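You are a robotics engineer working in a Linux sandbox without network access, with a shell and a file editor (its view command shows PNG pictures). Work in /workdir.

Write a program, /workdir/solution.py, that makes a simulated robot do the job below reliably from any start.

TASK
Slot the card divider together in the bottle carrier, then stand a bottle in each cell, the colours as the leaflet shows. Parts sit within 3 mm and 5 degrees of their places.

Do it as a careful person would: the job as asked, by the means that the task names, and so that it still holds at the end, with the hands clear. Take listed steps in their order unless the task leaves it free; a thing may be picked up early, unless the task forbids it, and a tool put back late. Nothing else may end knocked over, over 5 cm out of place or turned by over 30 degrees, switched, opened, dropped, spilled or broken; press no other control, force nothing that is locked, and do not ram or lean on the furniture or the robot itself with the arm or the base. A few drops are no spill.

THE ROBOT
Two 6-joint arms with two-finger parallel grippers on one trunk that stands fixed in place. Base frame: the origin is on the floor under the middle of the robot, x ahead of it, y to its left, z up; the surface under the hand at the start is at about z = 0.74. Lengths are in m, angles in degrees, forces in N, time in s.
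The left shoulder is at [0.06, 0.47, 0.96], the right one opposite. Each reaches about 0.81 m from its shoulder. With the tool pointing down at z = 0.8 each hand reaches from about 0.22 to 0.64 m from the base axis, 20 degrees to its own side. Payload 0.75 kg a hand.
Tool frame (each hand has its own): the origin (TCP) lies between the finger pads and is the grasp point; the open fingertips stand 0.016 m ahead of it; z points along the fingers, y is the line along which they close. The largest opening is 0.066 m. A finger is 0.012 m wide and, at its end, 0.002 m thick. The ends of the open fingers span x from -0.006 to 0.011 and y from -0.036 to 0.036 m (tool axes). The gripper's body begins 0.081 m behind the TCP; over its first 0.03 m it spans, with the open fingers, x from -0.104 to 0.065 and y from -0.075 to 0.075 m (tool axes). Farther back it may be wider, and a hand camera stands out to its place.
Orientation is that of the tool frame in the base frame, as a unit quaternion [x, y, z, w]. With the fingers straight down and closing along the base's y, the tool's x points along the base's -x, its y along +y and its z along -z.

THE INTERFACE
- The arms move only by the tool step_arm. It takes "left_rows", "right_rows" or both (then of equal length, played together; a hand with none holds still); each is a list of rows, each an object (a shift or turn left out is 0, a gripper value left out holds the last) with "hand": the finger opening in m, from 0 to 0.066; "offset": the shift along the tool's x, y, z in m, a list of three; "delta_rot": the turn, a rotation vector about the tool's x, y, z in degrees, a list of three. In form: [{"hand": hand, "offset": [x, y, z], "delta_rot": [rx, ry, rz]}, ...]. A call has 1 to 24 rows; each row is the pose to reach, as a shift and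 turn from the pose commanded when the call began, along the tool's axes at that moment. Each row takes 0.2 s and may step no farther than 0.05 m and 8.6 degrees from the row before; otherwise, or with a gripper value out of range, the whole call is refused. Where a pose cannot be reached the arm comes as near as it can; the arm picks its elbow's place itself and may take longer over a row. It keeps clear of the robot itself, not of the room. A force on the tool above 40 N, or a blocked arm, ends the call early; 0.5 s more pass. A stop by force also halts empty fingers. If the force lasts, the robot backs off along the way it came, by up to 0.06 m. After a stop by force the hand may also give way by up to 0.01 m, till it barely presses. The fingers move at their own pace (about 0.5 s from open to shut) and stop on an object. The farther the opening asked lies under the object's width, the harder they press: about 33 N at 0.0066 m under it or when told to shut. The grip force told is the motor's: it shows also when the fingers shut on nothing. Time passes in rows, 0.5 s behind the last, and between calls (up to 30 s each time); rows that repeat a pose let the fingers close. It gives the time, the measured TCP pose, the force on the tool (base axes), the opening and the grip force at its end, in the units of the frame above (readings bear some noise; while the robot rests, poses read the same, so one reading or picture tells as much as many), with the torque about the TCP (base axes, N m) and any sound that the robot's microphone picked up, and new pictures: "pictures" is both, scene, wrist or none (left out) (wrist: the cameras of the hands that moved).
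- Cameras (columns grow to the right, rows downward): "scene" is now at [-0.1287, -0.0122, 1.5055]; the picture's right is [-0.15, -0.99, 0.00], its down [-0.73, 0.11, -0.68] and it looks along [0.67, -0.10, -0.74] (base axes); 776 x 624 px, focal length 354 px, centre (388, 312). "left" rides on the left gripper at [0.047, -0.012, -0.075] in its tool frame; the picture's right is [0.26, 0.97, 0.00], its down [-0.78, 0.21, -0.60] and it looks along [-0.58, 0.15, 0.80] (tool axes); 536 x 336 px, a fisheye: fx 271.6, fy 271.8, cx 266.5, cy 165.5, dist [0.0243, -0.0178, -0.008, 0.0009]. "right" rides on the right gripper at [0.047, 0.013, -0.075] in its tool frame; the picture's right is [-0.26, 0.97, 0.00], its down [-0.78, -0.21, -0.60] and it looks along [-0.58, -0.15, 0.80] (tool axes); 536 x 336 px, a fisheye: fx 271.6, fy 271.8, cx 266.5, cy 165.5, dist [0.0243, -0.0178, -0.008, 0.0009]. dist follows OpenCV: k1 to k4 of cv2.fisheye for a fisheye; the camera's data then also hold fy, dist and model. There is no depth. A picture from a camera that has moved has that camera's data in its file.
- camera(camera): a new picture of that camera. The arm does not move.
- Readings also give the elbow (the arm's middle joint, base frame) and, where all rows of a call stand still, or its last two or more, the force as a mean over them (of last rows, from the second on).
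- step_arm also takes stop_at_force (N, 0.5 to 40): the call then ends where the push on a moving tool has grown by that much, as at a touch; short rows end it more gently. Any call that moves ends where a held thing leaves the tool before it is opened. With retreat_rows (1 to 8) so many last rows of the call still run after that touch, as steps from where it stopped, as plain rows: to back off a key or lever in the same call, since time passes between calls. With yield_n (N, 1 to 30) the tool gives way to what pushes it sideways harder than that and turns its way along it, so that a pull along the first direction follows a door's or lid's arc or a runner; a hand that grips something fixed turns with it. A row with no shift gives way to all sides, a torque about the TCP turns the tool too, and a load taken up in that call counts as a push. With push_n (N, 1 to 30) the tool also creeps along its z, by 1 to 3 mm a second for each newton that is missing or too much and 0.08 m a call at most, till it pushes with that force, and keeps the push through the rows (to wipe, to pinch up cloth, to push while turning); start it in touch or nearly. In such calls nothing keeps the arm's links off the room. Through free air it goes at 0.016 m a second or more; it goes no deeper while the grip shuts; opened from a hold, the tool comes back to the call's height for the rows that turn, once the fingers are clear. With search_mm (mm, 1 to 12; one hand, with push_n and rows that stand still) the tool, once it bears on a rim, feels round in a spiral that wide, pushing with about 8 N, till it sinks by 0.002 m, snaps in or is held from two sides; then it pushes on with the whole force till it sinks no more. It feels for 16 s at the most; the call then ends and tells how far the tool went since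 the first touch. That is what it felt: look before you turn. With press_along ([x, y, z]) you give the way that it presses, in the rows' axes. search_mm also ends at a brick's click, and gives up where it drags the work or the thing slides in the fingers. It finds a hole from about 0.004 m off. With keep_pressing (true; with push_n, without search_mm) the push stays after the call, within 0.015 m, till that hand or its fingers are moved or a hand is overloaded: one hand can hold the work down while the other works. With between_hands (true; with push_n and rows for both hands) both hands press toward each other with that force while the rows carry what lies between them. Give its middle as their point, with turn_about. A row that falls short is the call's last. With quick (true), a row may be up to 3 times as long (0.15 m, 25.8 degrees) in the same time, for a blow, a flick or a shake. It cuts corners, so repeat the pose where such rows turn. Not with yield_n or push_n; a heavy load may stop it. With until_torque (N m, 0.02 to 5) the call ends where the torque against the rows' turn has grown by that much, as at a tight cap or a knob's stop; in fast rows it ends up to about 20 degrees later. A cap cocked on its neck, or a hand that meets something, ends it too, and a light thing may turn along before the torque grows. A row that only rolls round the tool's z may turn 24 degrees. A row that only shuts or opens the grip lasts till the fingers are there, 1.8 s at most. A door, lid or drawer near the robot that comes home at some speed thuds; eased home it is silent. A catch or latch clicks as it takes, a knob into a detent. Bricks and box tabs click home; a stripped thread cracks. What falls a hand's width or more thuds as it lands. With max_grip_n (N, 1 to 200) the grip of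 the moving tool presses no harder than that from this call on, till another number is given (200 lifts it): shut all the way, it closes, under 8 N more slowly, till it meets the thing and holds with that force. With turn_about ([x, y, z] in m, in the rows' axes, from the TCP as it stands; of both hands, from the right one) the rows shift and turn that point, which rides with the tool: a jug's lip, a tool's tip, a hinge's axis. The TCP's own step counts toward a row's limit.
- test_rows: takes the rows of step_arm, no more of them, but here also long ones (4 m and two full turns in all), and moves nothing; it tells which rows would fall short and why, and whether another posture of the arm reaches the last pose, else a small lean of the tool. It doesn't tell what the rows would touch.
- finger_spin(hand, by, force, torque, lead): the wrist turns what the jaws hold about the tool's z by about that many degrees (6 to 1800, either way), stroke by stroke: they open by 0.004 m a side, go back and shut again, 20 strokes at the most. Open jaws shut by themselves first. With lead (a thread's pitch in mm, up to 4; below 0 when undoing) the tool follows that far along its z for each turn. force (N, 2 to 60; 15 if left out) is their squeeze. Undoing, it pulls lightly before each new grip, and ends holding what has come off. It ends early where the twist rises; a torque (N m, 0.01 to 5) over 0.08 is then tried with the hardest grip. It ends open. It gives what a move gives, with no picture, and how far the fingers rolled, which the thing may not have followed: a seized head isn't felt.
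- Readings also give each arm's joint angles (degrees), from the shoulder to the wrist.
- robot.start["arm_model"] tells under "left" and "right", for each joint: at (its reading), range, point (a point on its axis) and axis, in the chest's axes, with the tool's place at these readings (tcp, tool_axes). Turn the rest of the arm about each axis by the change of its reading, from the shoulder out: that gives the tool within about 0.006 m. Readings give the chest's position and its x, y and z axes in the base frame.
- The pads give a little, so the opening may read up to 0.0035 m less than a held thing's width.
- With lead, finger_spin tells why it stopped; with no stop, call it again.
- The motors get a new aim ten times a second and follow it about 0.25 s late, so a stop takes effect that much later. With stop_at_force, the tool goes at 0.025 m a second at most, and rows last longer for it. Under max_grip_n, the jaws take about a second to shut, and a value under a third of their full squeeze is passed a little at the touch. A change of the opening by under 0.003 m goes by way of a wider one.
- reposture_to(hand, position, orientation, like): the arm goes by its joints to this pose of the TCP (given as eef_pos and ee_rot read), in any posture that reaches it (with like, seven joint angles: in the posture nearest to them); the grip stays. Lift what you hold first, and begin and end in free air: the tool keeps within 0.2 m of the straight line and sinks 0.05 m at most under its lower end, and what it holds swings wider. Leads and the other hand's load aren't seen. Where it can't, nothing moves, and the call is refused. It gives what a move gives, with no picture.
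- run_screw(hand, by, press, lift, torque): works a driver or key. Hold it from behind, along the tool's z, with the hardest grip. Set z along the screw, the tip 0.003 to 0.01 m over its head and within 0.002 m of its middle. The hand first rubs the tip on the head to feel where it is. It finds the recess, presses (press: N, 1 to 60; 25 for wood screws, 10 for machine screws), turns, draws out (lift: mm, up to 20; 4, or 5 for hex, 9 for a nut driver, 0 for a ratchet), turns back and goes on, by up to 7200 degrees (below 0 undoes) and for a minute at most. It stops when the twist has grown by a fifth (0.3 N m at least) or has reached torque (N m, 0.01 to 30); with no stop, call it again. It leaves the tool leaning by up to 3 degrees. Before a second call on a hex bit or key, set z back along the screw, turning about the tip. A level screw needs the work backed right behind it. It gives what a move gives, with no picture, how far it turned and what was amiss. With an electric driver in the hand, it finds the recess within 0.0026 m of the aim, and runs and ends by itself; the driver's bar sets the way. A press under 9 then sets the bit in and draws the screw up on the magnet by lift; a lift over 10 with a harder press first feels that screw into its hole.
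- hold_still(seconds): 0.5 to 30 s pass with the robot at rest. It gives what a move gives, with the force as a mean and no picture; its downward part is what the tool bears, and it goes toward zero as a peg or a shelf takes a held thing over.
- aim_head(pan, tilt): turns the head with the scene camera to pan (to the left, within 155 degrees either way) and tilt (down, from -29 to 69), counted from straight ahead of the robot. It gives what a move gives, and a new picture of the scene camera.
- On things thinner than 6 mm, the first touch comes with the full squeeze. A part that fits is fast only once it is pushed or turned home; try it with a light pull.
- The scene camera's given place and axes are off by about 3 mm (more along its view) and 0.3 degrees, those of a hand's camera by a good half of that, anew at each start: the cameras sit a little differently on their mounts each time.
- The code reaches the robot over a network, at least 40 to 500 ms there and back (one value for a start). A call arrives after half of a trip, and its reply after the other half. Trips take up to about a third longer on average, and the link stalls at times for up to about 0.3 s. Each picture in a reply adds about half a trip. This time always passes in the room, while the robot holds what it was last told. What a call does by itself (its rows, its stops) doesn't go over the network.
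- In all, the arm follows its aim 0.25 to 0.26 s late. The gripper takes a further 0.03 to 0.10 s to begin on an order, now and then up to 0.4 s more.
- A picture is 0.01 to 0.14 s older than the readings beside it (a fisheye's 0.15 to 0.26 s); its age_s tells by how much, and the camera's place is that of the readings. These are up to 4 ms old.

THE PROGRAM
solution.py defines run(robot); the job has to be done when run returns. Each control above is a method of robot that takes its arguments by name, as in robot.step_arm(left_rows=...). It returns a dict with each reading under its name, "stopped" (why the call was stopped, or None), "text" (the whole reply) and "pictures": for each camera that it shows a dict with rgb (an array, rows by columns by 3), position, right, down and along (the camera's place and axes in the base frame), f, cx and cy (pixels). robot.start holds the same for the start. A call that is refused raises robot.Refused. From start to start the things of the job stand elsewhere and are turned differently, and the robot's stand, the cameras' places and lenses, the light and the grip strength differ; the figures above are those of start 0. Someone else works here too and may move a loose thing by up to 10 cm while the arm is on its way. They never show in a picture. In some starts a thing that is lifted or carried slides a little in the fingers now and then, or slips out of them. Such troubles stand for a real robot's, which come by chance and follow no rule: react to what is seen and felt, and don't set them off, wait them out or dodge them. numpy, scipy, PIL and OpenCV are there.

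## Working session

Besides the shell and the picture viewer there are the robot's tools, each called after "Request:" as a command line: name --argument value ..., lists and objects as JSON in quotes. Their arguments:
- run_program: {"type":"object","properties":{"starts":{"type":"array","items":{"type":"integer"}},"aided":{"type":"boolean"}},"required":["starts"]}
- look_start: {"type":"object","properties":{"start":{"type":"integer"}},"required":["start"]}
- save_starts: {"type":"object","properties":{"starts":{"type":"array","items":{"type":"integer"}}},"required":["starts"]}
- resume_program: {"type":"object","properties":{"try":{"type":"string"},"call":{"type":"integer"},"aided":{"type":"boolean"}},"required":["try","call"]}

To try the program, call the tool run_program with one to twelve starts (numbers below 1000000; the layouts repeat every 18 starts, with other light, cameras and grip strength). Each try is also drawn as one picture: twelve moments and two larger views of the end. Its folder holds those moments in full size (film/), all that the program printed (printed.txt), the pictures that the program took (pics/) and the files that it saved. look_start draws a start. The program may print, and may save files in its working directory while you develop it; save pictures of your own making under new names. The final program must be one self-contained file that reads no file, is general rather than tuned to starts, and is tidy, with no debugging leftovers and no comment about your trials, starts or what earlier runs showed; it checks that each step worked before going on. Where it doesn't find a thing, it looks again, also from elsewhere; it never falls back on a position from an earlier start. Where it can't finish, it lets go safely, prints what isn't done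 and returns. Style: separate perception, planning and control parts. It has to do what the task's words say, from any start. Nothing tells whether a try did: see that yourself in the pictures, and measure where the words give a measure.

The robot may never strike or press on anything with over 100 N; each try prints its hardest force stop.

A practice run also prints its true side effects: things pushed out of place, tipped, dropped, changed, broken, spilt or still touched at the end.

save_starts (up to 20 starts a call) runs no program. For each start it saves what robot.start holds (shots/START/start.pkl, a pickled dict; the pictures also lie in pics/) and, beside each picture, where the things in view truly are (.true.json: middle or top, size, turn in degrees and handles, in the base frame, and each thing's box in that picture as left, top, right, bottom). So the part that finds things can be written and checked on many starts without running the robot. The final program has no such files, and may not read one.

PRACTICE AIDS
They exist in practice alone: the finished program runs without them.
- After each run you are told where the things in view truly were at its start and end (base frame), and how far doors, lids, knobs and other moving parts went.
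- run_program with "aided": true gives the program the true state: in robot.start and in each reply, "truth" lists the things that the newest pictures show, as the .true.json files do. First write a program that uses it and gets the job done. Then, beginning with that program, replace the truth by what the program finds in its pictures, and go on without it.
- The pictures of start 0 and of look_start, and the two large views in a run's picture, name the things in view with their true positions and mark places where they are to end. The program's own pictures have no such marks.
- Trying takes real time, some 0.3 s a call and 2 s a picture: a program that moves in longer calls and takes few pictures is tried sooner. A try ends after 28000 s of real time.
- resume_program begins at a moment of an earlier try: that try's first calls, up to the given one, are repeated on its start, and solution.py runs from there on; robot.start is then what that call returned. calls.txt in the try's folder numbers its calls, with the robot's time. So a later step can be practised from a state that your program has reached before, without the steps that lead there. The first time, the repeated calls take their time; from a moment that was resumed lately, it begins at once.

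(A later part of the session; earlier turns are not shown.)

```bash
cd /workdir && ls -R src dev | head -50 && cat src/a_geometry.py
```

```text
dev:
a.png
b.png
c.png
f1.py
f2.py
f3.py
f4.py
g1.py
k0.py
m0.png
m1.png
m2.png
mont.py
res.pkl
tile.py
v0.py
v1.py
v2.py
v3.py
x

dev/x:
base.py
e1.py
e2.py
e3.py

src:
a_geometry.py
f_arm.py
"""Slot the card divider into the bottle carrier and fill its cells as the leaflet shows.

Parts: geometry (frames, sizes, the arms' kinematics), perception (contour fits, the survey of the table, the leaflet),
planning (clearance, grasps, paths) and control (arm motion, skills, the job).
Lengths are in metres, angles in radians; a pose is a 4 x 4 matrix, a twist is [shift, rotation vector].
"""
import itertools
from dataclasses import dataclass, field, replace

import cv2
import numpy as np
from scipy.ndimage import gaussian_filter1d, map_coordinates, maximum_filter, maximum_filter1d
from scipy.optimize import linear_sum_assignment
from scipy.spatial.transform import Rotation

# ======================================================================================================================
# Geometry
# ======================================================================================================================

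MM = 0.001
DEG = np.pi / 180
X, Y, Z = np.eye(3)
SIDES = ("left", "right")

TABLE = 0.74
# A thing's frame is at the middle of its foot, x along its length, z up.
SIZE = {
    "carrier": np.array([0.205, 0.105, 0.055]),
    "mat": np.array([0.2596, 0.1596, 0.002]),
    "long": np.array([0.196, 0.003, 0.082]),
    "short": np.array([0.096, 0.003, 0.082]),
    "stand": np.array([0.040, 0.028, 0.018]),
}
WALL = 0.004
FLOOR = 0.003
PITCH = 0.05
STRIP_HEIGHT = SIZE["long"][2]
BOTTLE_RADIUS, BOTTLE_HEIGHT = 0.022, 0.138


def unit(v):
    return v / (np.linalg.norm(v, axis=-1, keepdims=True) + 1e-12)


def rot(axis, angle):
    """Rotation matrix (or a stack of them) about a unit axis."""
    k = np.cross(np.eye(3), axis)
    angle = np.asarray(angle, float)[..., None, None]
    return np.eye(3) + np.sin(angle) * k + (1 - np.cos(angle)) * (k @ k)


def pose(position=(0, 0, 0), rotation=np.eye(3)):
    position = np.asarray(position, float)
    T = np.zeros(np.broadcast_shapes(position.shape[:-1], rotation.shape[:-2]) + (4, 4))
    T[..., :3, :3], T[..., :3, 3], T[..., 3, 3] = rotation, position, 1
    return T


def on_table(x, y, yaw=0.0, height=0.0):
    return pose([x, y, TABLE + height], rot(Z, yaw))


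def inverse(T):
    return np.linalg.inv(T)


def carry(T, points):
    """Points given in the frame T, in the frame that T is given in."""
    return np.asarray(points, float) @ T[:3, :3].T + T[:3, 3]


def shifted(T, shift):
    return pose(shift) @ T


def twisted(T, twist, pivot):
    """The pose turned about the pivot and shifted."""
    R = Rotation.from_rotvec(twist[3:]).as_matrix()
    return pose(pivot - R @ pivot + twist[:3], R) @ T


def twist_between(A, B, pivot):
    """The twist about the pivot that takes pose A to pose B."""
    D = B @ inverse(A)
    return np.r_[carry(D, pivot) - pivot, Rotation.from_matrix(D[:3, :3]).as_rotvec()]


def repivot(old, new):
    """Matrix that turns a twist about one pivot into the same motion about another."""
    M = np.eye(6)
    M[:3, 3:] = np.cross(np.asarray(new) - old, np.eye(3))
    return M


def line(A, B, steps):
    """Poses from A (left out) straight to B."""
    twist = twist_between(A, B, A[:3, 3])
    return np.array([twisted(A, twist * (k + 1) / steps, A[:3, 3]) for k in range(steps)])


def heading(v):
    return np.arctan2(v[..., 1], v[..., 0])


def lean(T):
    return np.arccos(np.clip(T[2, 2], -1, 1))


def flat_distance(A, B):
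    return np.linalg.norm(A[:2, 3] - B[:2, 3])


def tool_rotation(azimuth, tilt, roll=np.pi):
    """Fingers tilted from straight down toward the azimuth; at a roll of pi the hand's camera is on top."""
    return rot(Z, azimuth) @ rot(Y, np.pi - np.asarray(tilt)) @ rot(Z, roll)


class Chain:
    """Kinematics of one arm, both as its motors read and as it truly stands.

    `errors` holds six joint offsets, six sags per N m of gravity torque, a shift of the whole arm, and the twist of
    the hand's camera on its mount.
    """

    UPPER_ARM = np.array([0.05955, 0.0, 0.3])
    FOREARM = 0.3
    HAND = 0.1997
    ERROR_SPREAD = np.r_[np.array([2, 1.5, 2, 3.5, 3, 4, 0.01, 0.1, 0.3, 0.3, 0.3, 0.3]) * DEG,
                         [8 * MM] * 3, [1.3 * MM] * 3, [0.2 * DEG] * 3]

    def __init__(self, side, start):
        model = start["arm_model"][side]
        limits = np.delete(model["range"], 2, axis=0) * DEG
        self.side = side
        self.signs = np.array([-1, 1, 1, -1, 1, -1]) if model["axis"][0][2] < 0 else np.ones(6)
        self.low, self.high = limits.T
        self.shoulder = np.array(model["point"][1]) + np.round(start["chest position"], 3)
        self.errors = np.zeros(len(self.ERROR_SPREAD))

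    def links(self, q):
        """Elbow, wrist and the rotations of the six links."""
        rotations = [rot(Z, q[..., 0])]
        for k, axis in enumerate((Y, Y, Z, Y, Z), 1):
            rotations.append(rotations[-1] @ rot(axis, q[..., k]))
        elbow = self.shoulder + rotations[1] @ self.UPPER_ARM
        return elbow, elbow + rotations[2][..., 2] * self.FOREARM, rotations

    def read_pose(self, q):
        _, wrist, rotations = self.links(q)
        return pose(wrist + rotations[5][..., 2] * self.HAND, rotations[5])

    def gravity(self, q):
        """Torque of the arm's weight about each joint."""
        elbow, wrist, R = self.links(q)
        weights = [(1, 7.8, self.shoulder + R[1] @ [0.02, 0, 0.21]), (2, 2.9, elbow + R[2] @ [0, 0, 0.105]),
                   (3, 3.9, elbow + R[2] @ [0, 0, 0.25]), (4, 1.1, wrist + R[4] @ [0, 0, 0.047]),
                   (5, 5.9, wrist + R[5] @ [-0.024, 0, 0.11])]
        origins = [self.shoulder, self.shoulder, elbow, wrist, wrist, wrist]
        axes = [R[k][..., column] for k, column in enumerate((2, 1, 1, 2, 1, 2))]
        torque = np.zeros(q.shape)
        for joint, (link, weight, centre) in itertools.product(range(1, 6), weights):
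            if link >= joint:
                arm, axis = centre - origins[joint], axes[joint]
                torque[..., joint] += weight * (arm[..., 0] * axis[..., 1] - arm[..., 1] * axis[..., 0])
        return torque

    def true_joints(self, q, errors=None):
        errors = self.errors if errors is None else errors
        return q + errors[..., :6] + errors[..., 6:12] * self.gravity(q)

    def true_pose(self, q, errors=None):
        errors = self.errors if errors is None else errors
        return shifted(self.read_pose(self.true_joints(q, errors)), errors[..., 12:15])

    def wrist_offset(self, T):
        """From the shoulder to the wrist for a true tool pose."""
        return T[..., :3, 3] - T[..., :3, 2] * self.HAND - self.errors[12:15] - self.shoulder

    def solve(self, T):
        """Joint readings at which the tool truly has the pose T (elbow up); NaN beyond reach."""
        wrist = self.wrist_offset(T)
        span, upper = np.linalg.norm(wrist, axis=-1), np.linalg.norm(self.UPPER_ARM)
        crank = np.arctan2(self.UPPER_ARM[0], self.UPPER_ARM[2])
        with np.errstate(invalid="ignore"):
            elbow = np.arccos((span ** 2 - upper ** 2 - self.FOREARM ** 2) / (2 * upper * self.FOREARM)) + crank
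            rise = np.arccos((span ** 2 + upper ** 2 - self.FOREARM ** 2) / (2 * upper * span))
        shoulder = np.arccos(wrist[..., 2] / span) - rise - crank
        M = np.swapaxes(rot(Z, heading(wrist)) @ rot(Y, shoulder + elbow), -1, -2) @ T[..., :3, :3]
        true = np.stack([heading(wrist), shoulder, elbow, np.arctan2(M[..., 1, 2], M[..., 0, 2]),
                         np.arccos(np.clip(M[..., 2, 2], -1, 1)), np.arctan2(M[..., 2, 1], -M[..., 2, 0])], -1)
        q = true - self.errors[:6]
        return q - self.errors[6:12] * self.gravity(q)

    def jacobian(self, q):
        """Twist of the tool about its TCP for each joint."""
        elbow, wrist, R = self.links(q)
        tcp = wrist + R[5][:, 2] * self.HAND
        axes = np.array([R[k][:, column] for k, column in enumerate((2, 1, 1, 2, 1, 2))])
        origins = np.array([self.shoulder, self.shoulder, elbow, wrist, wrist, wrist])
        return np.c_[np.cross(axes, tcp - origins), axes].T

    def joints_from(self, reply):
        """Joint angles that best agree with both the rounded joint readings and the read tool pose."""
        q = np.delete(reply[self.side + "_joint angles"], 2) * DEG * self.signs
        read = pose(reply[self.side + "_eef_pos"], Rotation.from_quat(reply[self.side + "_ee_rot"]).as_matrix())
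        weight = 1 / np.r_[[0.1 * MM] * 3, [0.05 * DEG] * 3]
        rows = np.r_[self.jacobian(q) * weight[:, None], np.eye(6) / (0.035 * DEG)]
        gap = twist_between(self.read_pose(q), read, read[:3, 3]) * weight
        return q + np.linalg.lstsq(rows, np.r_[gap, np.zeros(6)], rcond=None)[0]
```

```bash
cd /workdir && cat src/f_arm.py && cat dev/x/e3.py
```

```text
# ======================================================================================================================
# Control: moving an arm
# ======================================================================================================================

class Trouble(Exception):
    """A step did not work."""


class Arm:
    """Drives one arm along joint paths, leading each joint by its sag and by the friction in its way of travel."""

    SAG = np.array([0, 0.165, 0.18, 0.55, 0.55, 0]) * DEG
    FRICTION = np.array([0.27, 0.18, 0.40, 0.14, 0.11, 0.28]) * DEG
    FRICTION_PER_LOAD = np.array([0, 0.077, 0, 0.15, 0, 0]) * DEG
    REVERSAL = np.array([0.05, 0.1, 0.12, 0.15, 0.15, 0.2]) * DEG
    LEAST_ELBOW = 19 * DEG

    def __init__(self, robot, side):
        self.robot, self.side = robot, side
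        self.chain = Chain(side, robot.start)
        self.note(robot.start)
        self.way = np.zeros(6)
        self.bias = -self.trail(self.q, self.way)
        self.command = self.q.copy()

    def note(self, reply):
        self.q = self.chain.joints_from(reply)
        self.opening = reply[self.side + "_gripper_width"]
        self.force = np.array(reply.get(self.side + "_mean force", reply[self.side + "_wrist_force"]))

    @property
    def pose(self):
        return self.chain.true_pose(self.q)

    def trail(self, q, way):
        """How far the joints come to rest from their command after travelling this way."""
        load = self.chain.gravity(q)
        return self.SAG * load - way * (self.FRICTION + self.FRICTION_PER_LOAD * np.abs(load))

    def anchor(self):
        """In free air: command an absolute pose, so that later steps, which are relative, start from a known one."""
        self.command = self.q - self.trail(self.q, 0.0)
        T = self.chain.read_pose(self.command)
        like = np.insert(self.command * self.chain.signs / DEG, 2, 0.0)
        self.note(self.robot.reposture_to(hand=self.side, position=T[:3, 3].tolist(), like=like.tolist(),
                                          orientation=Rotation.from_matrix(T[:3, :3]).as_quat().tolist()))
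        self.way, self.bias = np.zeros(6), np.zeros(6)

    def send(self, commands, opening=None, **options):
        """Play joint commands as rows, as many calls as that takes."""
        for first in range(0, len(commands), 20):
            part = np.array(commands[first:first + 20])
            steps = inverse(self.chain.read_pose(self.command)) @ self.chain.read_pose(part)
            rows = [{"offset": T[:3, 3].round(6).tolist(),
                     "delta_rot": Rotation.from_matrix(T[:3, :3]).as_rotvec(degrees=True).round(4).tolist()}
                    for T in steps]
            if opening is not None:
                rows = [dict(row, hand=opening) for row in rows]
            reply = self.robot.step_arm(**{self.side + "_rows": rows}, **options)
            self.note(reply)
            self.command = part[-1]
            if reply["stopped"] or "out of reach" in reply["text"]:
                self.command = self.q - self.trail(self.q, self.way) - self.bias
                raise Trouble(f"the {self.side} arm stopped: {reply['stopped'] or 'out of reach'}")

    def follow(self, path, opening=None, free=True, start=None, **options):
        """Move through the joint readings of the path, one row each."""
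        commands, before = [], self.q if start is None else start
        for q in path:
            self.way = np.clip(self.way + (q - before) / self.REVERSAL, -1, 1)
            command = q - self.trail(q, self.way) - self.bias
            command[2] = max(command[2], self.LEAST_ELBOW)
            commands.append(command)
            before = q
        self.send(commands, opening, **options)
        if free:
            self.bias += 0.35 * np.clip(self.q - path[-1], -DEG, DEG)

    def glide(self, goal, step=0.012, **options):
        """Move the tool straight to a true pose."""
        twist = twist_between(self.pose, goal, goal[:3, 3])
        rows = int(max(np.linalg.norm(twist[:3]) / step, np.linalg.norm(twist[3:]) / (3 * DEG))) + 1
        path = self.chain.solve(line(self.pose, goal, rows))
        if np.isnan(path).any():
            raise Trouble(f"the {self.side} arm does not reach")
        self.follow(path, **options)

    def grip(self, opening, force=200):
        self.send([self.command], opening, max_grip_n=force)
import pickle
np.set_printoptions(precision=2,suppress=True,linewidth=200)
F=open('trace.txt','w');LOG=[]
def say(*a): print(*a,file=F,flush=True)
def jgo(A,T,**k):
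    q=A.chain.solve(T);n=1
    while True:
        Q=A.q+(q-A.q)*np.linspace(0,1,n+1)[:,None];P=A.chain.read_pose(Q)
        d=np.array([twist_between(a,b,a[:3,3]) for a,b in zip(P,P[1:])])
        if np.linalg.norm(d[:,:3],axis=1).max()<.028 and np.linalg.norm(d[:,3:],axis=1).max()<6.5*DEG:break
        n+=1
    A.follow(Q[1:],**k)
def err(A,T,pt): return twist_between(T,A.pose,pt)/np.r_[[MM]*3,[DEG]*3]
def settle(A,T,pt,tag,n=6,**k):
    for i in range(n):
        A.glide(T,**k);e=err(A,T,pt);say(tag,i,e,A.force)
        if abs(e[:2]).max()<.6 and abs(e[2])<1.2:break
def run(robot):
    L,R=Arm(robot,'left'),Arm(robot,'right')
    L.chain.errors[:15]=np.r_[np.array([-1.25,-.14,-1.39,4,-2.8,-2.52,0,.05,.46,-.5,-.38,0])*DEG,np.array([-7.64,-2.75,-.68])*MM]
    R.chain.errors[:15]=np.r_[np.array([-1.13,.27,-1.68,3.12,-2.41,-5.04,0,-.02,.43,.05,-.26,0])*DEG,np.array([-9.51,-1.96,3.05])*MM]
    def shot(tag,*cams):
        for c in cams:
            o=robot.camera(camera=c);o['tag']=tag;o['T']=dict(left=L.pose,right=R.pose);LOG.append(o)
        say(tag,'t',o.get('t'),[(t['name'][:5],t['centre'],t['yaw'],t['tilt']) for t in o['truth'] if abs(t['centre'][0]-.465)<.06 and abs(t['centre'][1])<.11])
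    try:
        L.anchor();R.anchor()
        jgo(R,pose([.36,-.16,.95],tool_rotation(55*DEG,8*DEG,0)))
        shot('empty','right')
        floor=.745
        for name,src,dst,off in(('long',on_table(.59,.28,-np.pi/2),pose([.465,0,floor],rot(Z,-np.pi/2)),-.025),('short',on_table(.45,.2,0),pose([.465,0.0,floor]),-.01),('short',on_table(.45,.27,0),pose([.465,-0.05,floor]),-.02)):
            tilt=35 if off!=-.02 else 50
            G=pose([off,0,.072],tool_rotation(0,tilt*DEG));w=SIZE[name][0]
            jgo(L,shifted(src@G,[0,0,.14]),opening=.03)
            L.glide(shifted(src@G,[0,0,.04]));shot('pre'+name,'left')
            settle(L,src@G,(src@G)[:3,3],'pick');shot('at'+name,'left')
            L.grip(0.);say('grip',L.opening,err(L,src@G,(src@G)[:3,3]));H=inverse(L.pose)@src;shot('gripped'+name,'left')
            H0=inverse(G);tw=twist_between(H0,H,np.zeros(3))*[1,0,1,0,1,0];H=twisted(H0,tw,np.zeros(3));G=inverse(H)
            L.glide(shifted(src@G,[0,0,.12]));shot('lifted'+name,'left')
            jgo(L,shifted(dst@G,[0,0,.12]))
            th=np.arcsin(.009/w)
            def at(depth,gap,f=1):
                c=np.array([w/2,0,0]);return dst@pose([w/2+.0005-gap-max(depth,0)*th*f,0,.797-floor-depth],rot(Y,th*f))@pose(-c)@G
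            pt=dst[:3,3]+[0,0,.052]
            if name=='short':
                settle(L,at(-.031,.0005,0),pt,'hover0');shot('hover0'+name,'left','right','scene')
                settle(L,at(-.016,.0005,0),pt,'slot',1,free=False,step=.005)
            settle(L,at(-.004,.002),pt,'hover',6 if name=='long' else 2,free=name=='long');shot('hover'+name,'left','right','scene')
            for d,g,f in((.004,.002,1),(.005,-.001,1),(.012,-.001,.9),(.022,.0005,0),(.04,.0005,0),(.054,.0005,0)):
                settle(L,at(d,g,f),pt,f'ins{d}',1,free=False,step=.004);shot(f'ins{d}','right')
            shot('in'+name,'left')
            L.grip(.02);L.glide(shifted(L.pose,[0,0,.1]));shot('done'+name,'left','right')
        jgo(L,pose([.40,.13,.95],tool_rotation(-70*DEG,8*DEG,0)));shot('empty','left')
        for src,dst in(((.443,-.308),(.49,-.025)),((.536,-.238),(.44,-.025)),((.475,-.397),(.44,-.075))):
            G=pose([0,0,.130],tool_rotation(0,35*DEG));S=on_table(*src,60*DEG);D=pose([*dst,floor],rot(Z,70*DEG))
            if src[0]==.443: jgo(R,pose([.4,-.3,1.06],tool_rotation(55*DEG,8*DEG,0)))
            jgo(R,shifted(S@G,[0,0,.16]),opening=.05)
            R.glide(shifted(S@G,[0,0,.045]));shot('preb','right')
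            settle(R,S@G,(S@G)[:3,3],'pick');shot('atb','right')
            R.grip(0.);say('grip',R.opening);shot('grippedb','right')
            H=inverse(R.pose)@S;H0=inverse(G);tw=twist_between(H0,H,np.zeros(3))*[1,0,1,0,1,0];G=inverse(twisted(H0,tw,np.zeros(3)))
            R.glide(shifted(S@G,[0,0,.165]),step=.02);shot('liftedb','right');say(R.force)
            R.glide(shifted(D@G,[0,0,.16]),step=.02)
            pt=D[:3,3]+[0,0,.082]
            settle(R,shifted(D@G,[0,0,.087]),pt,'hover');shot('hoverb','left','right','scene')
            for h in(.074,.06,.04,-.001):
                settle(R,shifted(D@G,[0.003 if src[0]==.475 else 0,0,h]),pt,f'ins{h}',1,free=False,step=.004);shot(f'ins{h}','left')
            R.grip(.04);R.glide(shifted(R.pose,[0,0,.08]));shot('doneb','left','right')
    finally:
        pickle.dump(LOG,open('log.pkl','wb'))
```

```bash
cd /workdir && cat dev/v0.py dev/v1.py dev/v3.py; cat runs/007_start0/trace.txt | head -120; nproc; free -g
```

```text
import sys;sys.path.insert(0,'dev/x')
from base import *
from scipy.ndimage import map_coordinates, gaussian_filter
from scipy.optimize import least_squares
def campose(c):
    R=np.c_[c['right'],c['down'],c['along']];u,_,v=np.linalg.svd(R);return np.array(c['position']),u@v
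def proj(c,P,p,R):
    X=(P-p)@R
    if 'dist' in c:
        r=np.hypot(X[...,0],X[...,1])+1e-12;t=np.arctan2(r,X[...,2]);k=c['dist'];t2=t*t
        s=t*(1+t2*(k[0]+t2*(k[1]+t2*(k[2]+t2*k[3]))))/r
        return np.stack([c['cx']+c['f']*s*X[...,0],c['cy']+c['fy']*s*X[...,1]],-1)
    return np.stack([c['cx']+c['f']*X[...,0]/X[...,2],c['cy']+c['f']*X[...,1]/X[...,2]],-1)
def ray(c,uv,R):
    uv=np.array(uv,float)
    if 'dist' in c:
        x=(uv[...,0]-c['cx'])/c['f'];y=(uv[...,1]-c['cy'])/c['fy'];r=np.hypot(x,y)+1e-12;t=r.copy();k=c['dist']
        for i in range(8):
            t2=t*t;t=r/(1+t2*(k[0]+t2*(k[1]+t2*(k[2]+t2*k[3]))))
        d=np.stack([x/r*np.sin(t),y/r*np.sin(t),np.cos(t)],-1)
    else:
        d=np.stack([(uv[...,0]-c['cx'])/c['f'],(uv[...,1]-c['cy'])/c['f'],np.ones(uv.shape[:-1])],-1);d/=np.linalg.norm(d,axis=-1,keepdims=True)
    return d@R.T
def seg(a,b,st=0.004):
    a=np.array(a,float);b=np.array(b,float);n=max(2,int(np.linalg.norm(b-a)/st));t=(np.arange(n)+.5)/n
    return a+t[:,None]*(b-a),np.tile((b-a)/np.linalg.norm(b-a),(n,1))
def rect(cx,cy,hx,hy,z,st=0.004):
    C=[(cx-hx,cy-hy,z),(cx+hx,cy-hy,z),(cx+hx,cy+hy,z),(cx-hx,cy+hy,z)]
    S=[seg(C[i],C[(i+1)%4],st) for i in range(4)]
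    return np.vstack([s[0] for s in S]),np.vstack([s[1] for s in S])
def draw(im,uv,col,sc=1):
    for u,v in uv:
        if abs(u)<2000 and abs(v)<2000: cv2.circle(im,(int(((u+.5)*sc-.5)*16),int(((v+.5)*sc-.5)*16)),14,col,-1,cv2.LINE_AA,4)
if __name__=='__main__':
    log=pickle.load(open('runs/003_start0/log.pkl','rb'))
    P=np.vstack([rect(.465,0,.0512,.1012,.797)[0],seg([.402,.2,.822],[.498,.2,.822])[0],seg([.402,.27,.822],[.498,.27,.822])[0],seg([.59,.182,.822],[.59,.378,.822])[0]])
    ims=[]
    for i in (5,8,11,16,20,39,42,45,50):
        o=log[i];c=o['pictures'][o['cmd'][0]];im=c['rgb'][...,::-1].copy()
        draw(im,proj(c,P,*campose(c)),(0,0,255));ims.append(im)
    cv2.imwrite('dev/a.png',np.vstack([np.hstack(ims[i:i+3]) for i in (0,3,6)]))
    c=log[0]['pictures']['scene'];im=cv2.resize(c['rgb'][...,::-1],None,fx=4,fy=4,interpolation=cv2.INTER_CUBIC)
    draw(im,proj(c,P,*campose(c))[::3],(0,0,255),4);cv2.imwrite('dev/b.png',im[170*4:420*4,180*4:560*4])
from v0 import *
log=pickle.load(open('runs/003_start0/log.pkl','rb'))
c=log[0]['pictures']['scene'];p,R=campose(c)
for uv,z in [((485,632),.742),((484,822),.742),((887,768),.742),((847,590),.742),((516,605),.797),((838,690),.797),((387,490),.74),((922,428),.74),((1297,332),.74)]:
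    d=ray(c,(np.array(uv)+.5)/4-.5+[180,170],R);print(p+d*(z-p[2])/d[2])
def model(mx=.08,my=.13,hx=.0506,hy=.1006):
    S=[rect(.465,0,hx,hy,.797)]+[seg([.402,y,.822],[.498,y,.822]) for y in (.2,.27,.34)]+[seg([.59,.182,.822],[.59,.378,.822])]
    M=rect(.465,0,mx,my,.742)
    P=np.vstack([s[0] for s in S]+[M[0]]);T=np.vstack([s[1] for s in S]+[M[1]]);K=np.r_[np.zeros(len(P)-len(M[0])),np.ones(len(M[0]))]
    return P,T,K
def measure(c,g,P,T,K,p,R,rng):
    uv=proj(c,P,p,R);t=proj(c,P+T*.001,p,R)-uv;t/=np.linalg.norm(t,axis=1,keepdims=True);n=np.c_[t[:,1],-t[:,0]]
    out=np.cross(T,[0,0,1.]);w=((proj(c,P+out*.0015,p,R)-uv)*n).sum(1);n*=np.sign(w)[:,None];w=abs(w)
    s=np.arange(-rng,rng+.01,.25)
    def smp(o):
        Q=uv[:,None]+(s[None]+np.reshape(o,(-1,1)))[...,None]*n[:,None];return map_coordinates(g,[Q[...,1],Q[...,0]],order=1,mode='nearest')
    w=np.maximum(w,1.)
    a=smp(w-1)-smp(w+1);b=smp(-w+1)-smp(-w-1)
    r=np.where(K[:,None]==0,np.sqrt(np.maximum(a,0)*np.maximum(b,0)),smp(1.)-smp(-1.))
    i=r.argmax(1);v=r.max(1);ok=(v>10)&(i>0)&(i<len(s)-1)&(uv[:,0]>5)&(uv[:,1]>5)&(uv[:,0]<g.shape[1]-6)&(uv[:,1]<g.shape[0]-6)
    i=np.clip(i,1,len(s)-2);k=np.arange(len(i));dd=.5*(r[k,i-1]-r[k,i+1])/(r[k,i-1]-2*r[k,i]+r[k,i+1]-1e-9)
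    return ok,uv+(s[i]+dd*.25)[:,None]*n,n
res=[]
for k,o in enumerate(log):
    side=o['cmd'][0]
    if k<5 or side not in o['pictures']: continue
    c=o['pictures'][side];p,R=campose(c);g=gaussian_filter(c['rgb'].astype(float).mean(2),.6)
    P,T,K=model()
    rid=cv2.morphologyEx(g,cv2.MORPH_TOPHAT,np.ones((11,11)));rid=gaussian_filter(np.minimum(rid,80),2.5)
    uv=proj(c,P[:150],p,R);best=(-1,)
    for sc in (.94,.97,1,1.03,1.06):
      for a in range(-6,7,2):
        u=(uv-[266,165])@rz(a)[:2,:2].T*sc+[266,165]
        D=np.mgrid[-40:41:2,-40:41:2].reshape(2,-1).T
        Q=u[None]+D[:,None];sco=map_coordinates(rid,[Q[...,1],Q[...,0]],order=0).sum(1)
        if sco.max()>best[0]:best=(sco.max(),u+D[sco.argmax()])
    def pose(x): return p+x[:3]*.001,Rot.from_rotvec(x[3:],degrees=True).as_matrix()@R
    x=least_squares(lambda x:np.r_[(proj(c,P[:150],*pose(x))-best[1]).ravel()/10,x[:3]/10,x[3:]/3],np.zeros(6)).x
    for rng in (10,6,4,3,2,2):
        ok,m,n=measure(c,g,P,T,K,*pose(x),rng)
        if rng>5: ok&=K==0
        r=least_squares(lambda x:np.r_[((proj(c,P[ok],*pose(x))-m[ok])*n[ok]).sum(1),x[:3]/100,x[3:]/30],x,loss='cauchy',f_scale=rng/5);x=r.x
    res.append((k,side,x,ok,m,n,pose(x)))
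    pt,Rt=pose(x);dR=Rt@R.T;tcp=np.array(o[side+'_eef_pos']);dt=pt+dR@(tcp-p)-tcp
    print(k,side[0],ok[K==0].sum(),ok[K==1].sum(),'res %.2f'%np.median(abs(r.fun[:-6])),'dtcp',(dt*1000).round(1),'rot',x[3:].round(2),np.delete(o[side+'_joint angles'],2))
pickle.dump(res,open('dev/res.pkl','wb'))
res=[r for r in res if r[3].sum()>150]
def F(z):
    P,T,K=model();P=P.copy();out=[]
    ax=np.abs(T[:,1])>.5;nr=150
    for sl,(a,b,cz) in ((np.arange(nr),z[0:3]),(np.where(K==1)[0],(z[3],z[4],0))):
        P[sl,0]+=np.sign(P[sl,0]-.465)*a*.001*ax[sl];P[sl,1]+=np.sign(P[sl,1])*b*.001*~ax[sl];P[sl,2]+=cz*.001
    for i,(k,side,x,ok,m,n,(p,R)) in enumerate(res):
        x=z[5+6*i:11+6*i];c=log[k]['pictures'][side]
        out.append(((proj(c,P[ok],p+x[:3]*.001,Rot.from_rotvec(x[3:],degrees=True).as_matrix()@R)-m[ok])*n[ok]).sum(1))
    return np.concatenate(out)
r=least_squares(F,np.zeros(5+6*len(res)),loss='cauchy',f_scale=.3,max_nfev=15);print(r.x[:5],np.median(abs(r.fun)))
ims=[]
for r in res:
    if r[0] in (11,17):
        c=log[r[0]]['pictures'][r[1]];p,R=r[6]
        X,Y=np.mgrid[.465+.065:.465-.065:-.0002,.125:-.125:-.0002]
        uv=proj(c,np.stack([X,Y,X*0+.797],-1),p,R).astype(np.float32)
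        im=cv2.remap(c['rgb'][...,::-1],uv[...,0],uv[...,1],cv2.INTER_CUBIC)
        im[25::50,25::50]=(0,0,255);im[26::50,25::50]=(0,0,255)
        ims.append(im)
cv2.imwrite('dev/a.png',np.vstack(ims))
src=open('dev/v2.py').read();exec(src[:src.index("for side in('left'")])
def gn(F,z,sig,sc,it=5):
    for i in range(it):
        r=F(z);J=np.stack([(F(z+np.eye(len(z))[k]*1e-3)-r)/1e-3 for k in range(len(z))],1)
        d=np.zeros(len(z))
        for j in range(8):
            w=1/(1+((r+J@d)/sc)**2)
            H=J.T@(J*w[:,None])+np.diag(1/sig**2);d=-np.linalg.solve(H,J.T@(w*r)+z/sig**2)
        z=z+d
    return z,np.sqrt(np.diag(np.linalg.inv(H)))
for side in('left','right'):
    A=Arm(None,side);V=[]
    for r in res:
        if r[1]!=side or r[0]==37: continue
        o=log[r[0]];A.read(o);c=o['pictures'][side];p,R=campose(c);q=A.ik(A.pm,A.Rm)
        V.append(dict(k=r[0],c=c,q=q,pm=A.pm,Rc=R,qm=A.qm,qc=o['cmd'][3],tau=frames(A,q),mp=A.Rm.T@(p-A.pm),mR=A.Rm.T@R,fit=r[6],g=gaussian_filter(c['rgb'].astype(float).mean(2),.6)))
    mp=np.mean([v['mp'] for v in V],0);mR=Rot.from_matrix([v['mR'] for v in V]).mean().as_matrix()
    print(np.std([v['mp'] for v in V],0),np.mean([v['q']-v['qm'] for v in V],0),np.std([v['q']-v['qm'] for v in V],0))
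    for v in V: v['q']=A.ik(v['pm'],v['Rc']@mR.T)
    def pose(v,z):
        sg=np.tanh(v['tau']/.03);sg[0]=np.tanh((v['q'][0]-v['qc'][0])/.1);sg[1:3]=0
        p,R=A.fk(v['q']+z[:6]+z[6:12]*v['tau']+z[21:27]*sg);p=p+z[12:15]*.001
        return p+R@(mp+z[15:18]*.001),R@RV(z[18:21])@mR
    sig=np.r_[[3]*6,[2]*6,[10]*3,[2]*3,[.3]*3,[.3]*6]
    def F(z):
        out=[]
        for v in V:
            p,R=pose(v,z);out+=[(p-v['fit'][0])*1000,Rot.from_matrix(R@v['fit'][1].T).as_rotvec(degrees=True)*3]
        return np.concatenate(out)
    z,_=gn(F,np.zeros(27),sig,3,3)
    def mod(p):
        P,T,K=model(.0798,.1298,.0504,.1004);out=np.cross(T,[0,0,1.]);P[(K==1)&(((p-P)*out).sum(1)>0),2]=.74
        return P,T,K
    for rng in(5,3,2):
        for v in V:
            v['M']=mod(pose(v,z)[0]);v['m']=measure(v['c'],v['g'],*v['M'],*pose(v,z),rng)
        def rs(v,p,R):
            ok,m,n=v['m'];return ((proj(v['c'],v['M'][0][ok],p,R)-m[ok])*n[ok]).sum(1)
        z,sd=gn(lambda z:np.concatenate([rs(v,*pose(v,z))*(.3 if 22<=v['k']<=35 else 1) for v in V]),z,sig,rng/4,2)
    print(side,z.reshape(-1,3).round(2).tolist(),'\n',sd.reshape(-1,3).round(2).tolist())
    for v in V:
        p,R=pose(v,z);r0=rs(v,p,R);piv=np.array([.465,0,.797])
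        f=lambda x:rs(v,piv+RV(x[3:])@(p-piv)+x[:3]*.001,RV(x[3:])@R)
        x,_=gn(f,np.zeros(6),np.r_[3,3,3,.3,.3,.3],.4,2)
        if not 23<v['k']<36 or v['k']%3==0:print(v['k'],len(r0),'%.2f %.2f'%(np.median(abs(r0)),np.median(abs(f(x)))),x.round(2),v['tau'].round(2))
empty t None [('bottl', [0.465, 0.0, 0.769], -90.0, 0)]
prelong t None [('bottl', [0.465, 0.0, 0.769], -90.0, 0)]
pick 0 [-0.5  -1.48 -0.12 -0.2  -0.01 -0.29] [0.5 0.2 0.7]
pick 1 [-2.   -1.38 -2.7  -0.09  0.38 -0.16] [ 1.9 -0.2  0.1]
pick 2 [-0.01 -0.12 -0.02  0.24 -0.17  0.04] [ 1.   0.1 -1.5]
atlong t None [('bottl', [0.465, 0.0, 0.769], -90.0, 0)]
grip 0.0019 [ 0.92  0.13  1.53  0.26 -0.46  0.16]
grippedlong t None [('bottl', [0.465, 0.0, 0.769], -90.0, 0)]
liftedlong t None [('bottl', [0.465, 0.0, 0.769], -90.0, 0)]
hover 0 [ 1.27  1.43  1.25 -0.06  0.08 -0.03] [ 1.  -0.2  0.7]
hover 1 [ 0.66  0.4  -0.11 -0.07  0.    0.  ] [ 0.2 -0.5  0.4]
hover 2 [ 0.89  0.85 -1.    0.07 -0.1   0.06] [ 1.2 -1.1 -0.6]
hover 3 [ 0.18  0.92 -1.31  0.14  0.05  0.13] [ 1.2 -0.6 -0.1]
hover 4 [-1.24  0.34 -1.09  0.11  0.32  0.13] [-1.2  1.4 -0.6]
hover 5 [-0.03 -0.59  1.34  0.02  0.07 -0.03] [-1.5  1.  -1.9]
hoverlong t None [('long ', [0.465, -0.001, 0.848], -90.0, 3), ('bottl', [0.465, 0.0, 0.769], -90.0, 0)]
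ins0.004 0 [-0.35 -1.59  1.57 -0.14  0.06 -0.15] [-0.3  0.1  1. ]
ins0.004 t None [('long ', [0.464, -0.002, 0.84], -90.0, 2), ('bottl', [0.465, 0.0, 0.769], -90.0, 0)]
ins0.005 0 [ 0.67  0.77  0.47 -0.17 -0.09  0.02] [-3.7  5.1  1.5]
ins0.005 t None [('long ', [0.465, -0.002, 0.838], -90.0, 2), ('bottl', [0.465, 0.0, 0.769], -90.0, 0)]
ins0.012 0 [ 0.   -0.13  1.74 -0.19 -0.28 -0.21] [1.4 1.2 1.4]
ins0.012 t None [('long ', [0.464, -0.003, 0.831], -90.0, 2), ('bottl', [0.465, -0.001, 0.769], -90.0, 0)]
ins0.022 0 [ 0.08 -1.59  0.56 -0.08 -0.25 -0.03] [ 0.6 -1.1  1.5]
ins0.022 t None [('long ', [0.465, -0.001, 0.816], -90.0, 0), ('bottl', [0.465, -0.001, 0.769], -90.0, 0)]
ins0.04 0 [ 0.03 -0.88  1.27 -0.15 -0.06 -0.1 ] [0.3 0.1 0.6]
ins0.04 t None [('long ', [0.464, 0.0, 0.798], -90.0, 0), ('bottl', [0.465, -0.001, 0.769], -90.0, 0)]
ins0.054 0 [ 0.74 -1.16  3.87 -0.24 -0.18 -0.14] [0.4 0.1 4.4]
ins0.054 t None [('long ', [0.465, -0.001, 0.787], -90.0, 0), ('bottl', [0.465, -0.001, 0.769], -90.0, 0)]
inlong t None [('long ', [0.465, -0.001, 0.787], -90.0, 0), ('bottl', [0.465, -0.001, 0.769], -90.0, 0)]
donelong t None [('long ', [0.465, -0.001, 0.787], -90.0, 0), ('bottl', [0.465, -0.001, 0.769], -90.0, 0)]
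preshort t None [('long ', [0.465, -0.001, 0.787], -90.0, 0), ('bottl', [0.465, -0.001, 0.769], -90.0, 0)]
pick 0 [ 0.49  1.09  0.45 -0.35  0.01  0.19] [-0.1  0.   0.6]
pick 1 [-0.37  2.64 -1.7   0.3   0.2   0.17] [-2.1  2.2  0.8]
pick 2 [ 0.24 -0.9   0.06 -0.02  0.06  0.14] [-0.5  1.8  0.9]
pick 3 [-0.37 -0.89 -0.8  -0.08  0.04 -0.09] [ 2.7 -1.4 -1.4]
pick 4 [-0.61 -0.45  0.67 -0.18 -0.03 -0.05] [ 1.9 -2.1 -2. ]
pick 5 [-0.15 -0.1   1.4   0.09 -0.27 -0.2 ] [ 0.1 -0.4  1. ]
atshort t None [('long ', [0.465, -0.001, 0.787], -90.0, 0), ('bottl', [0.465, -0.001, 0.769], -90.0, 0)]
grip 0.0024 [-1.08 -1.51  0.68 -0.11 -0.03 -0.43]
grippedshort t None [('long ', [0.465, -0.001, 0.787], -90.0, 0), ('bottl', [0.465, -0.001, 0.769], -90.0, 0)]
liftedshort t None [('long ', [0.465, -0.001, 0.787], -90.0, 0), ('bottl', [0.465, -0.001, 0.769], -90.0, 0)]
hover0 0 [-0.19 -1.46  0.74 -0.16  0.05 -0.33] [ 0.2 -0.5  1.3]
hover0 1 [ 0.28  0.08 -1.29 -0.12 -0.01  0.32] [-0.4  0.5  0.6]
hover0 2 [-1.16  2.14 -2.35  0.52  0.29 -0.12] [ 1.  -0.6 -0.5]
hover0 3 [-0.1   1.72 -1.35  0.28  0.06  0.13] [ 1.6 -2.2 -2.9]
hover0 4 [ 1.33 -0.38  2.44 -0.11 -0.18  0.22] [-0.6  1.  -0.8]
hover0 5 [ 0.22 -1.25  1.16 -0.33  0.02  0.09] [ 3.6 -5.5  0.1]
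hover0short t None [('long ', [0.465, -0.001, 0.787], -90.0, 0), ('short', [0.467, -0.001, 0.873], 0.0, 1), ('bottl', [0.465, -0.001, 0.769], -90.0, 0)]
slot 0 [-0.47 -1.7   1.22 -0.39  0.02  0.09] [ 0.7 -0.5  0.6]
hover 0 [-0.74 -0.39  0.7  -0.2   0.04 -0.3 ] [-4.1  4.5 -0.2]
hover 1 [-0.84 -0.91 -0.35 -0.22  0.13 -0.31] [-3.6  5.  -0.3]
hovershort t None [('long ', [0.465, -0.001, 0.787], -90.0, 0), ('short', [0.469, -0.001, 0.849], 0.0, 5), ('bottl', [0.465, -0.001, 0.769], -90.0, 0)]
ins0.004 0 [ 0.3  -0.61  1.06 -0.25  0.02  0.03] [ 0.1 -0.6  0.8]
ins0.004 t None [('long ', [0.465, -0.001, 0.787], -90.0, 0), ('short', [0.47, 0.0, 0.841], 0.0, 5), ('bottl', [0.465, -0.001, 0.769], -90.0, 0)]
ins0.005 0 [-3.1  -0.06 -1.15  0.28  0.32  0.03] [-4.   4.2  0.4]
ins0.005 t None [('long ', [0.466, 0.0, 0.787], -90.0, 0), ('short', [0.47, 0.0, 0.838], 0.0, 5), ('bottl', [0.465, -0.001, 0.769], -90.0, 0)]
ins0.012 0 [-2.17 -1.43  0.56 -0.13  0.26  0.08] [-0.6 -0.4  1.4]
ins0.012 t None [('long ', [0.466, -0.001, 0.787], -90.0, 0), ('short', [0.469, -0.001, 0.832], 0.0, 5), ('bottl', [0.466, -0.001, 0.769], -90.0, 0)]
ins0.022 0 [-0.81 -1.19 -0.56 -0.06  0.24 -0.16] [ 3.2 -6.1 -1.2]
ins0.022 t None [('long ', [0.466, -0.001, 0.787], -90.0, 0), ('short', [0.466, -0.001, 0.817], 0.0, 0), ('bottl', [0.466, -0.001, 0.769], -90.0, 0)]
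ins0.04 0 [-0.74 -1.78  4.61 -0.22 -0.22 -0.24] [-0.9  1.8  5.1]
ins0.04 t None [('long ', [0.466, -0.001, 0.787], -90.0, 0), ('short', [0.466, -0.001, 0.805], 0.0, 1), ('bottl', [0.466, -0.001, 0.769], -90.0, 0)]
ins0.054 0 [ 0.19 -3.01 18.09 -0.73 -0.84  0.16] [-8.7  6.3 16.9]
ins0.054 t None [('long ', [0.467, -0.002, 0.787], -90.0, 1), ('short', [0.467, -0.002, 0.804], 0.0, 1), ('bottl', [0.466, -0.001, 0.769], -90.0, 0)]
inshort t None [('long ', [0.467, -0.002, 0.787], -90.0, 1), ('short', [0.467, -0.002, 0.804], 0.0, 1), ('bottl', [0.466, -0.001, 0.769], -90.0, 0)]
2
               total        used        free      shared  buff/cache   available
Mem:               3           0           3           0           0           3
Swap:              0           0           0
```

```bash
cd /workdir && cat dev/tile.py; ls runs/007_start0 runs/007_start0/pics | head -120; cat > dev/ls7.py <<'E'
import pickle,cv2,numpy as np,sys
log=pickle.load(open(sys.argv[1]+'/log.pkl','rb'))
for i,o in enumerate(log):
    for k,c in o['pictures'].items(): print(i,o['tag'],k,end='; ')
E
python3 dev/ls7.py runs/007_start0
```

```text
import cv2,sys,numpy as np
# usage: tile.py out scale cols files...
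out,sc,cols=sys.argv[1],float(sys.argv[2]),int(sys.argv[3])
ims=[]
for f in sys.argv[4:]:
    crop=None
    if ':' in f:
        f,c=f.split(':');crop=list(map(int,c.split(',')))
    im=cv2.imread(f)
    if crop: im=im[crop[1]:crop[3],crop[0]:crop[2]]
    im=cv2.resize(im,None,fx=sc,fy=sc,interpolation=cv2.INTER_CUBIC if sc>=1 else cv2.INTER_AREA)
    cv2.putText(im,f.split('/')[-1][:-4],(5,15),0,0.5,(0,255,255),1)
    ims.append(im)
h=max(i.shape[0] for i in ims);w=max(i.shape[1] for i in ims)
ims=[cv2.copyMakeBorder(i,0,h-i.shape[0],0,w-i.shape[1],0) for i in ims]
while len(ims)%cols: ims.append(np.zeros_like(ims[0]))
cv2.imwrite(out,np.vstack([np.hstack(ims[i:i+cols]) for i in range(0,len(ims),cols)]))
runs/007_start0:
calls.txt
film
film.png
log.pkl
pics
printed.txt
solution.py
trace.txt

runs/007_start0/pics:
000_left.json
000_left.png
000_right.json
000_right.png
000_scene.json
000_scene.png
004_right.json
004_right.png
008_left.json
008_left.png
013_left.json
013_left.png
015_left.json
015_left.png
017_left.json
017_left.png
027_left.json
027_left.png
028_right.json
028_right.png
029_scene.json
029_scene.png
031_right.json
031_right.png
033_right.json
033_right.png
035_right.json
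035_right.png
038_right.json
038_right.png
040_right.json
040_right.png
042_right.json
042_right.png
043_left.json
043_left.png
047_left.json
047_left.png
048_right.json
048_right.png
055_left.json
055_left.png
063_left.json
063_left.png
065_left.json
065_left.png
068_left.json
068_left.png
077_left.json
077_left.png
078_right.json
078_right.png
079_scene.json
079_scene.png
083_left.json
083_left.png
084_right.json
084_right.png
085_scene.json
085_scene.png
087_right.json
087_right.png
089_right.json
089_right.png
091_right.json
091_right.png
094_right.json
094_right.png
096_right.json
096_right.png
098_right.json
098_right.png
099_left.json
099_left.png
0 empty right; 1 prelong left; 2 atlong left; 3 grippedlong left; 4 liftedlong left; 5 hoverlong left; 6 hoverlong right; 7 hoverlong scene; 8 ins0.004 right; 9 ins0.005 right; 10 ins0.012 right; 11 ins0.022 right; 12 ins0.04 right; 13 ins0.054 right; 14 inlong left; 15 donelong left; 16 donelong right; 17 preshort left; 18 atshort left; 19 grippedshort left; 20 liftedshort left; 21 hover0short left; 22 hover0short right; 23 hover0short scene; 24 hovershort left; 25 hovershort right; 26 hovershort scene; 27 ins0.004 right; 28 ins0.005 right; 29 ins0.012 right; 30 ins0.022 right; 31 ins0.04 right; 32 ins0.054 right; 33 inshort left; 
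```

```bash
cd /workdir && P=runs/007_start0/pics; python3 dev/tile.py dev/a.png 1 3 $P/008_left.png $P/013_left.png $P/015_left.png $P/017_left.png $P/027_left.png $P/028_right.png $P/043_left.png $P/047_left.png $P/048_right.png; python3 dev/tile.py dev/b.png 1 3 $P/055_left.png $P/065_left.png $P/068_left.png $P/077_left.png $P/078_right.png $P/083_left.png $P/094_right.png $P/098_right.png $P/099_left.png
```

```text
(no output)
```

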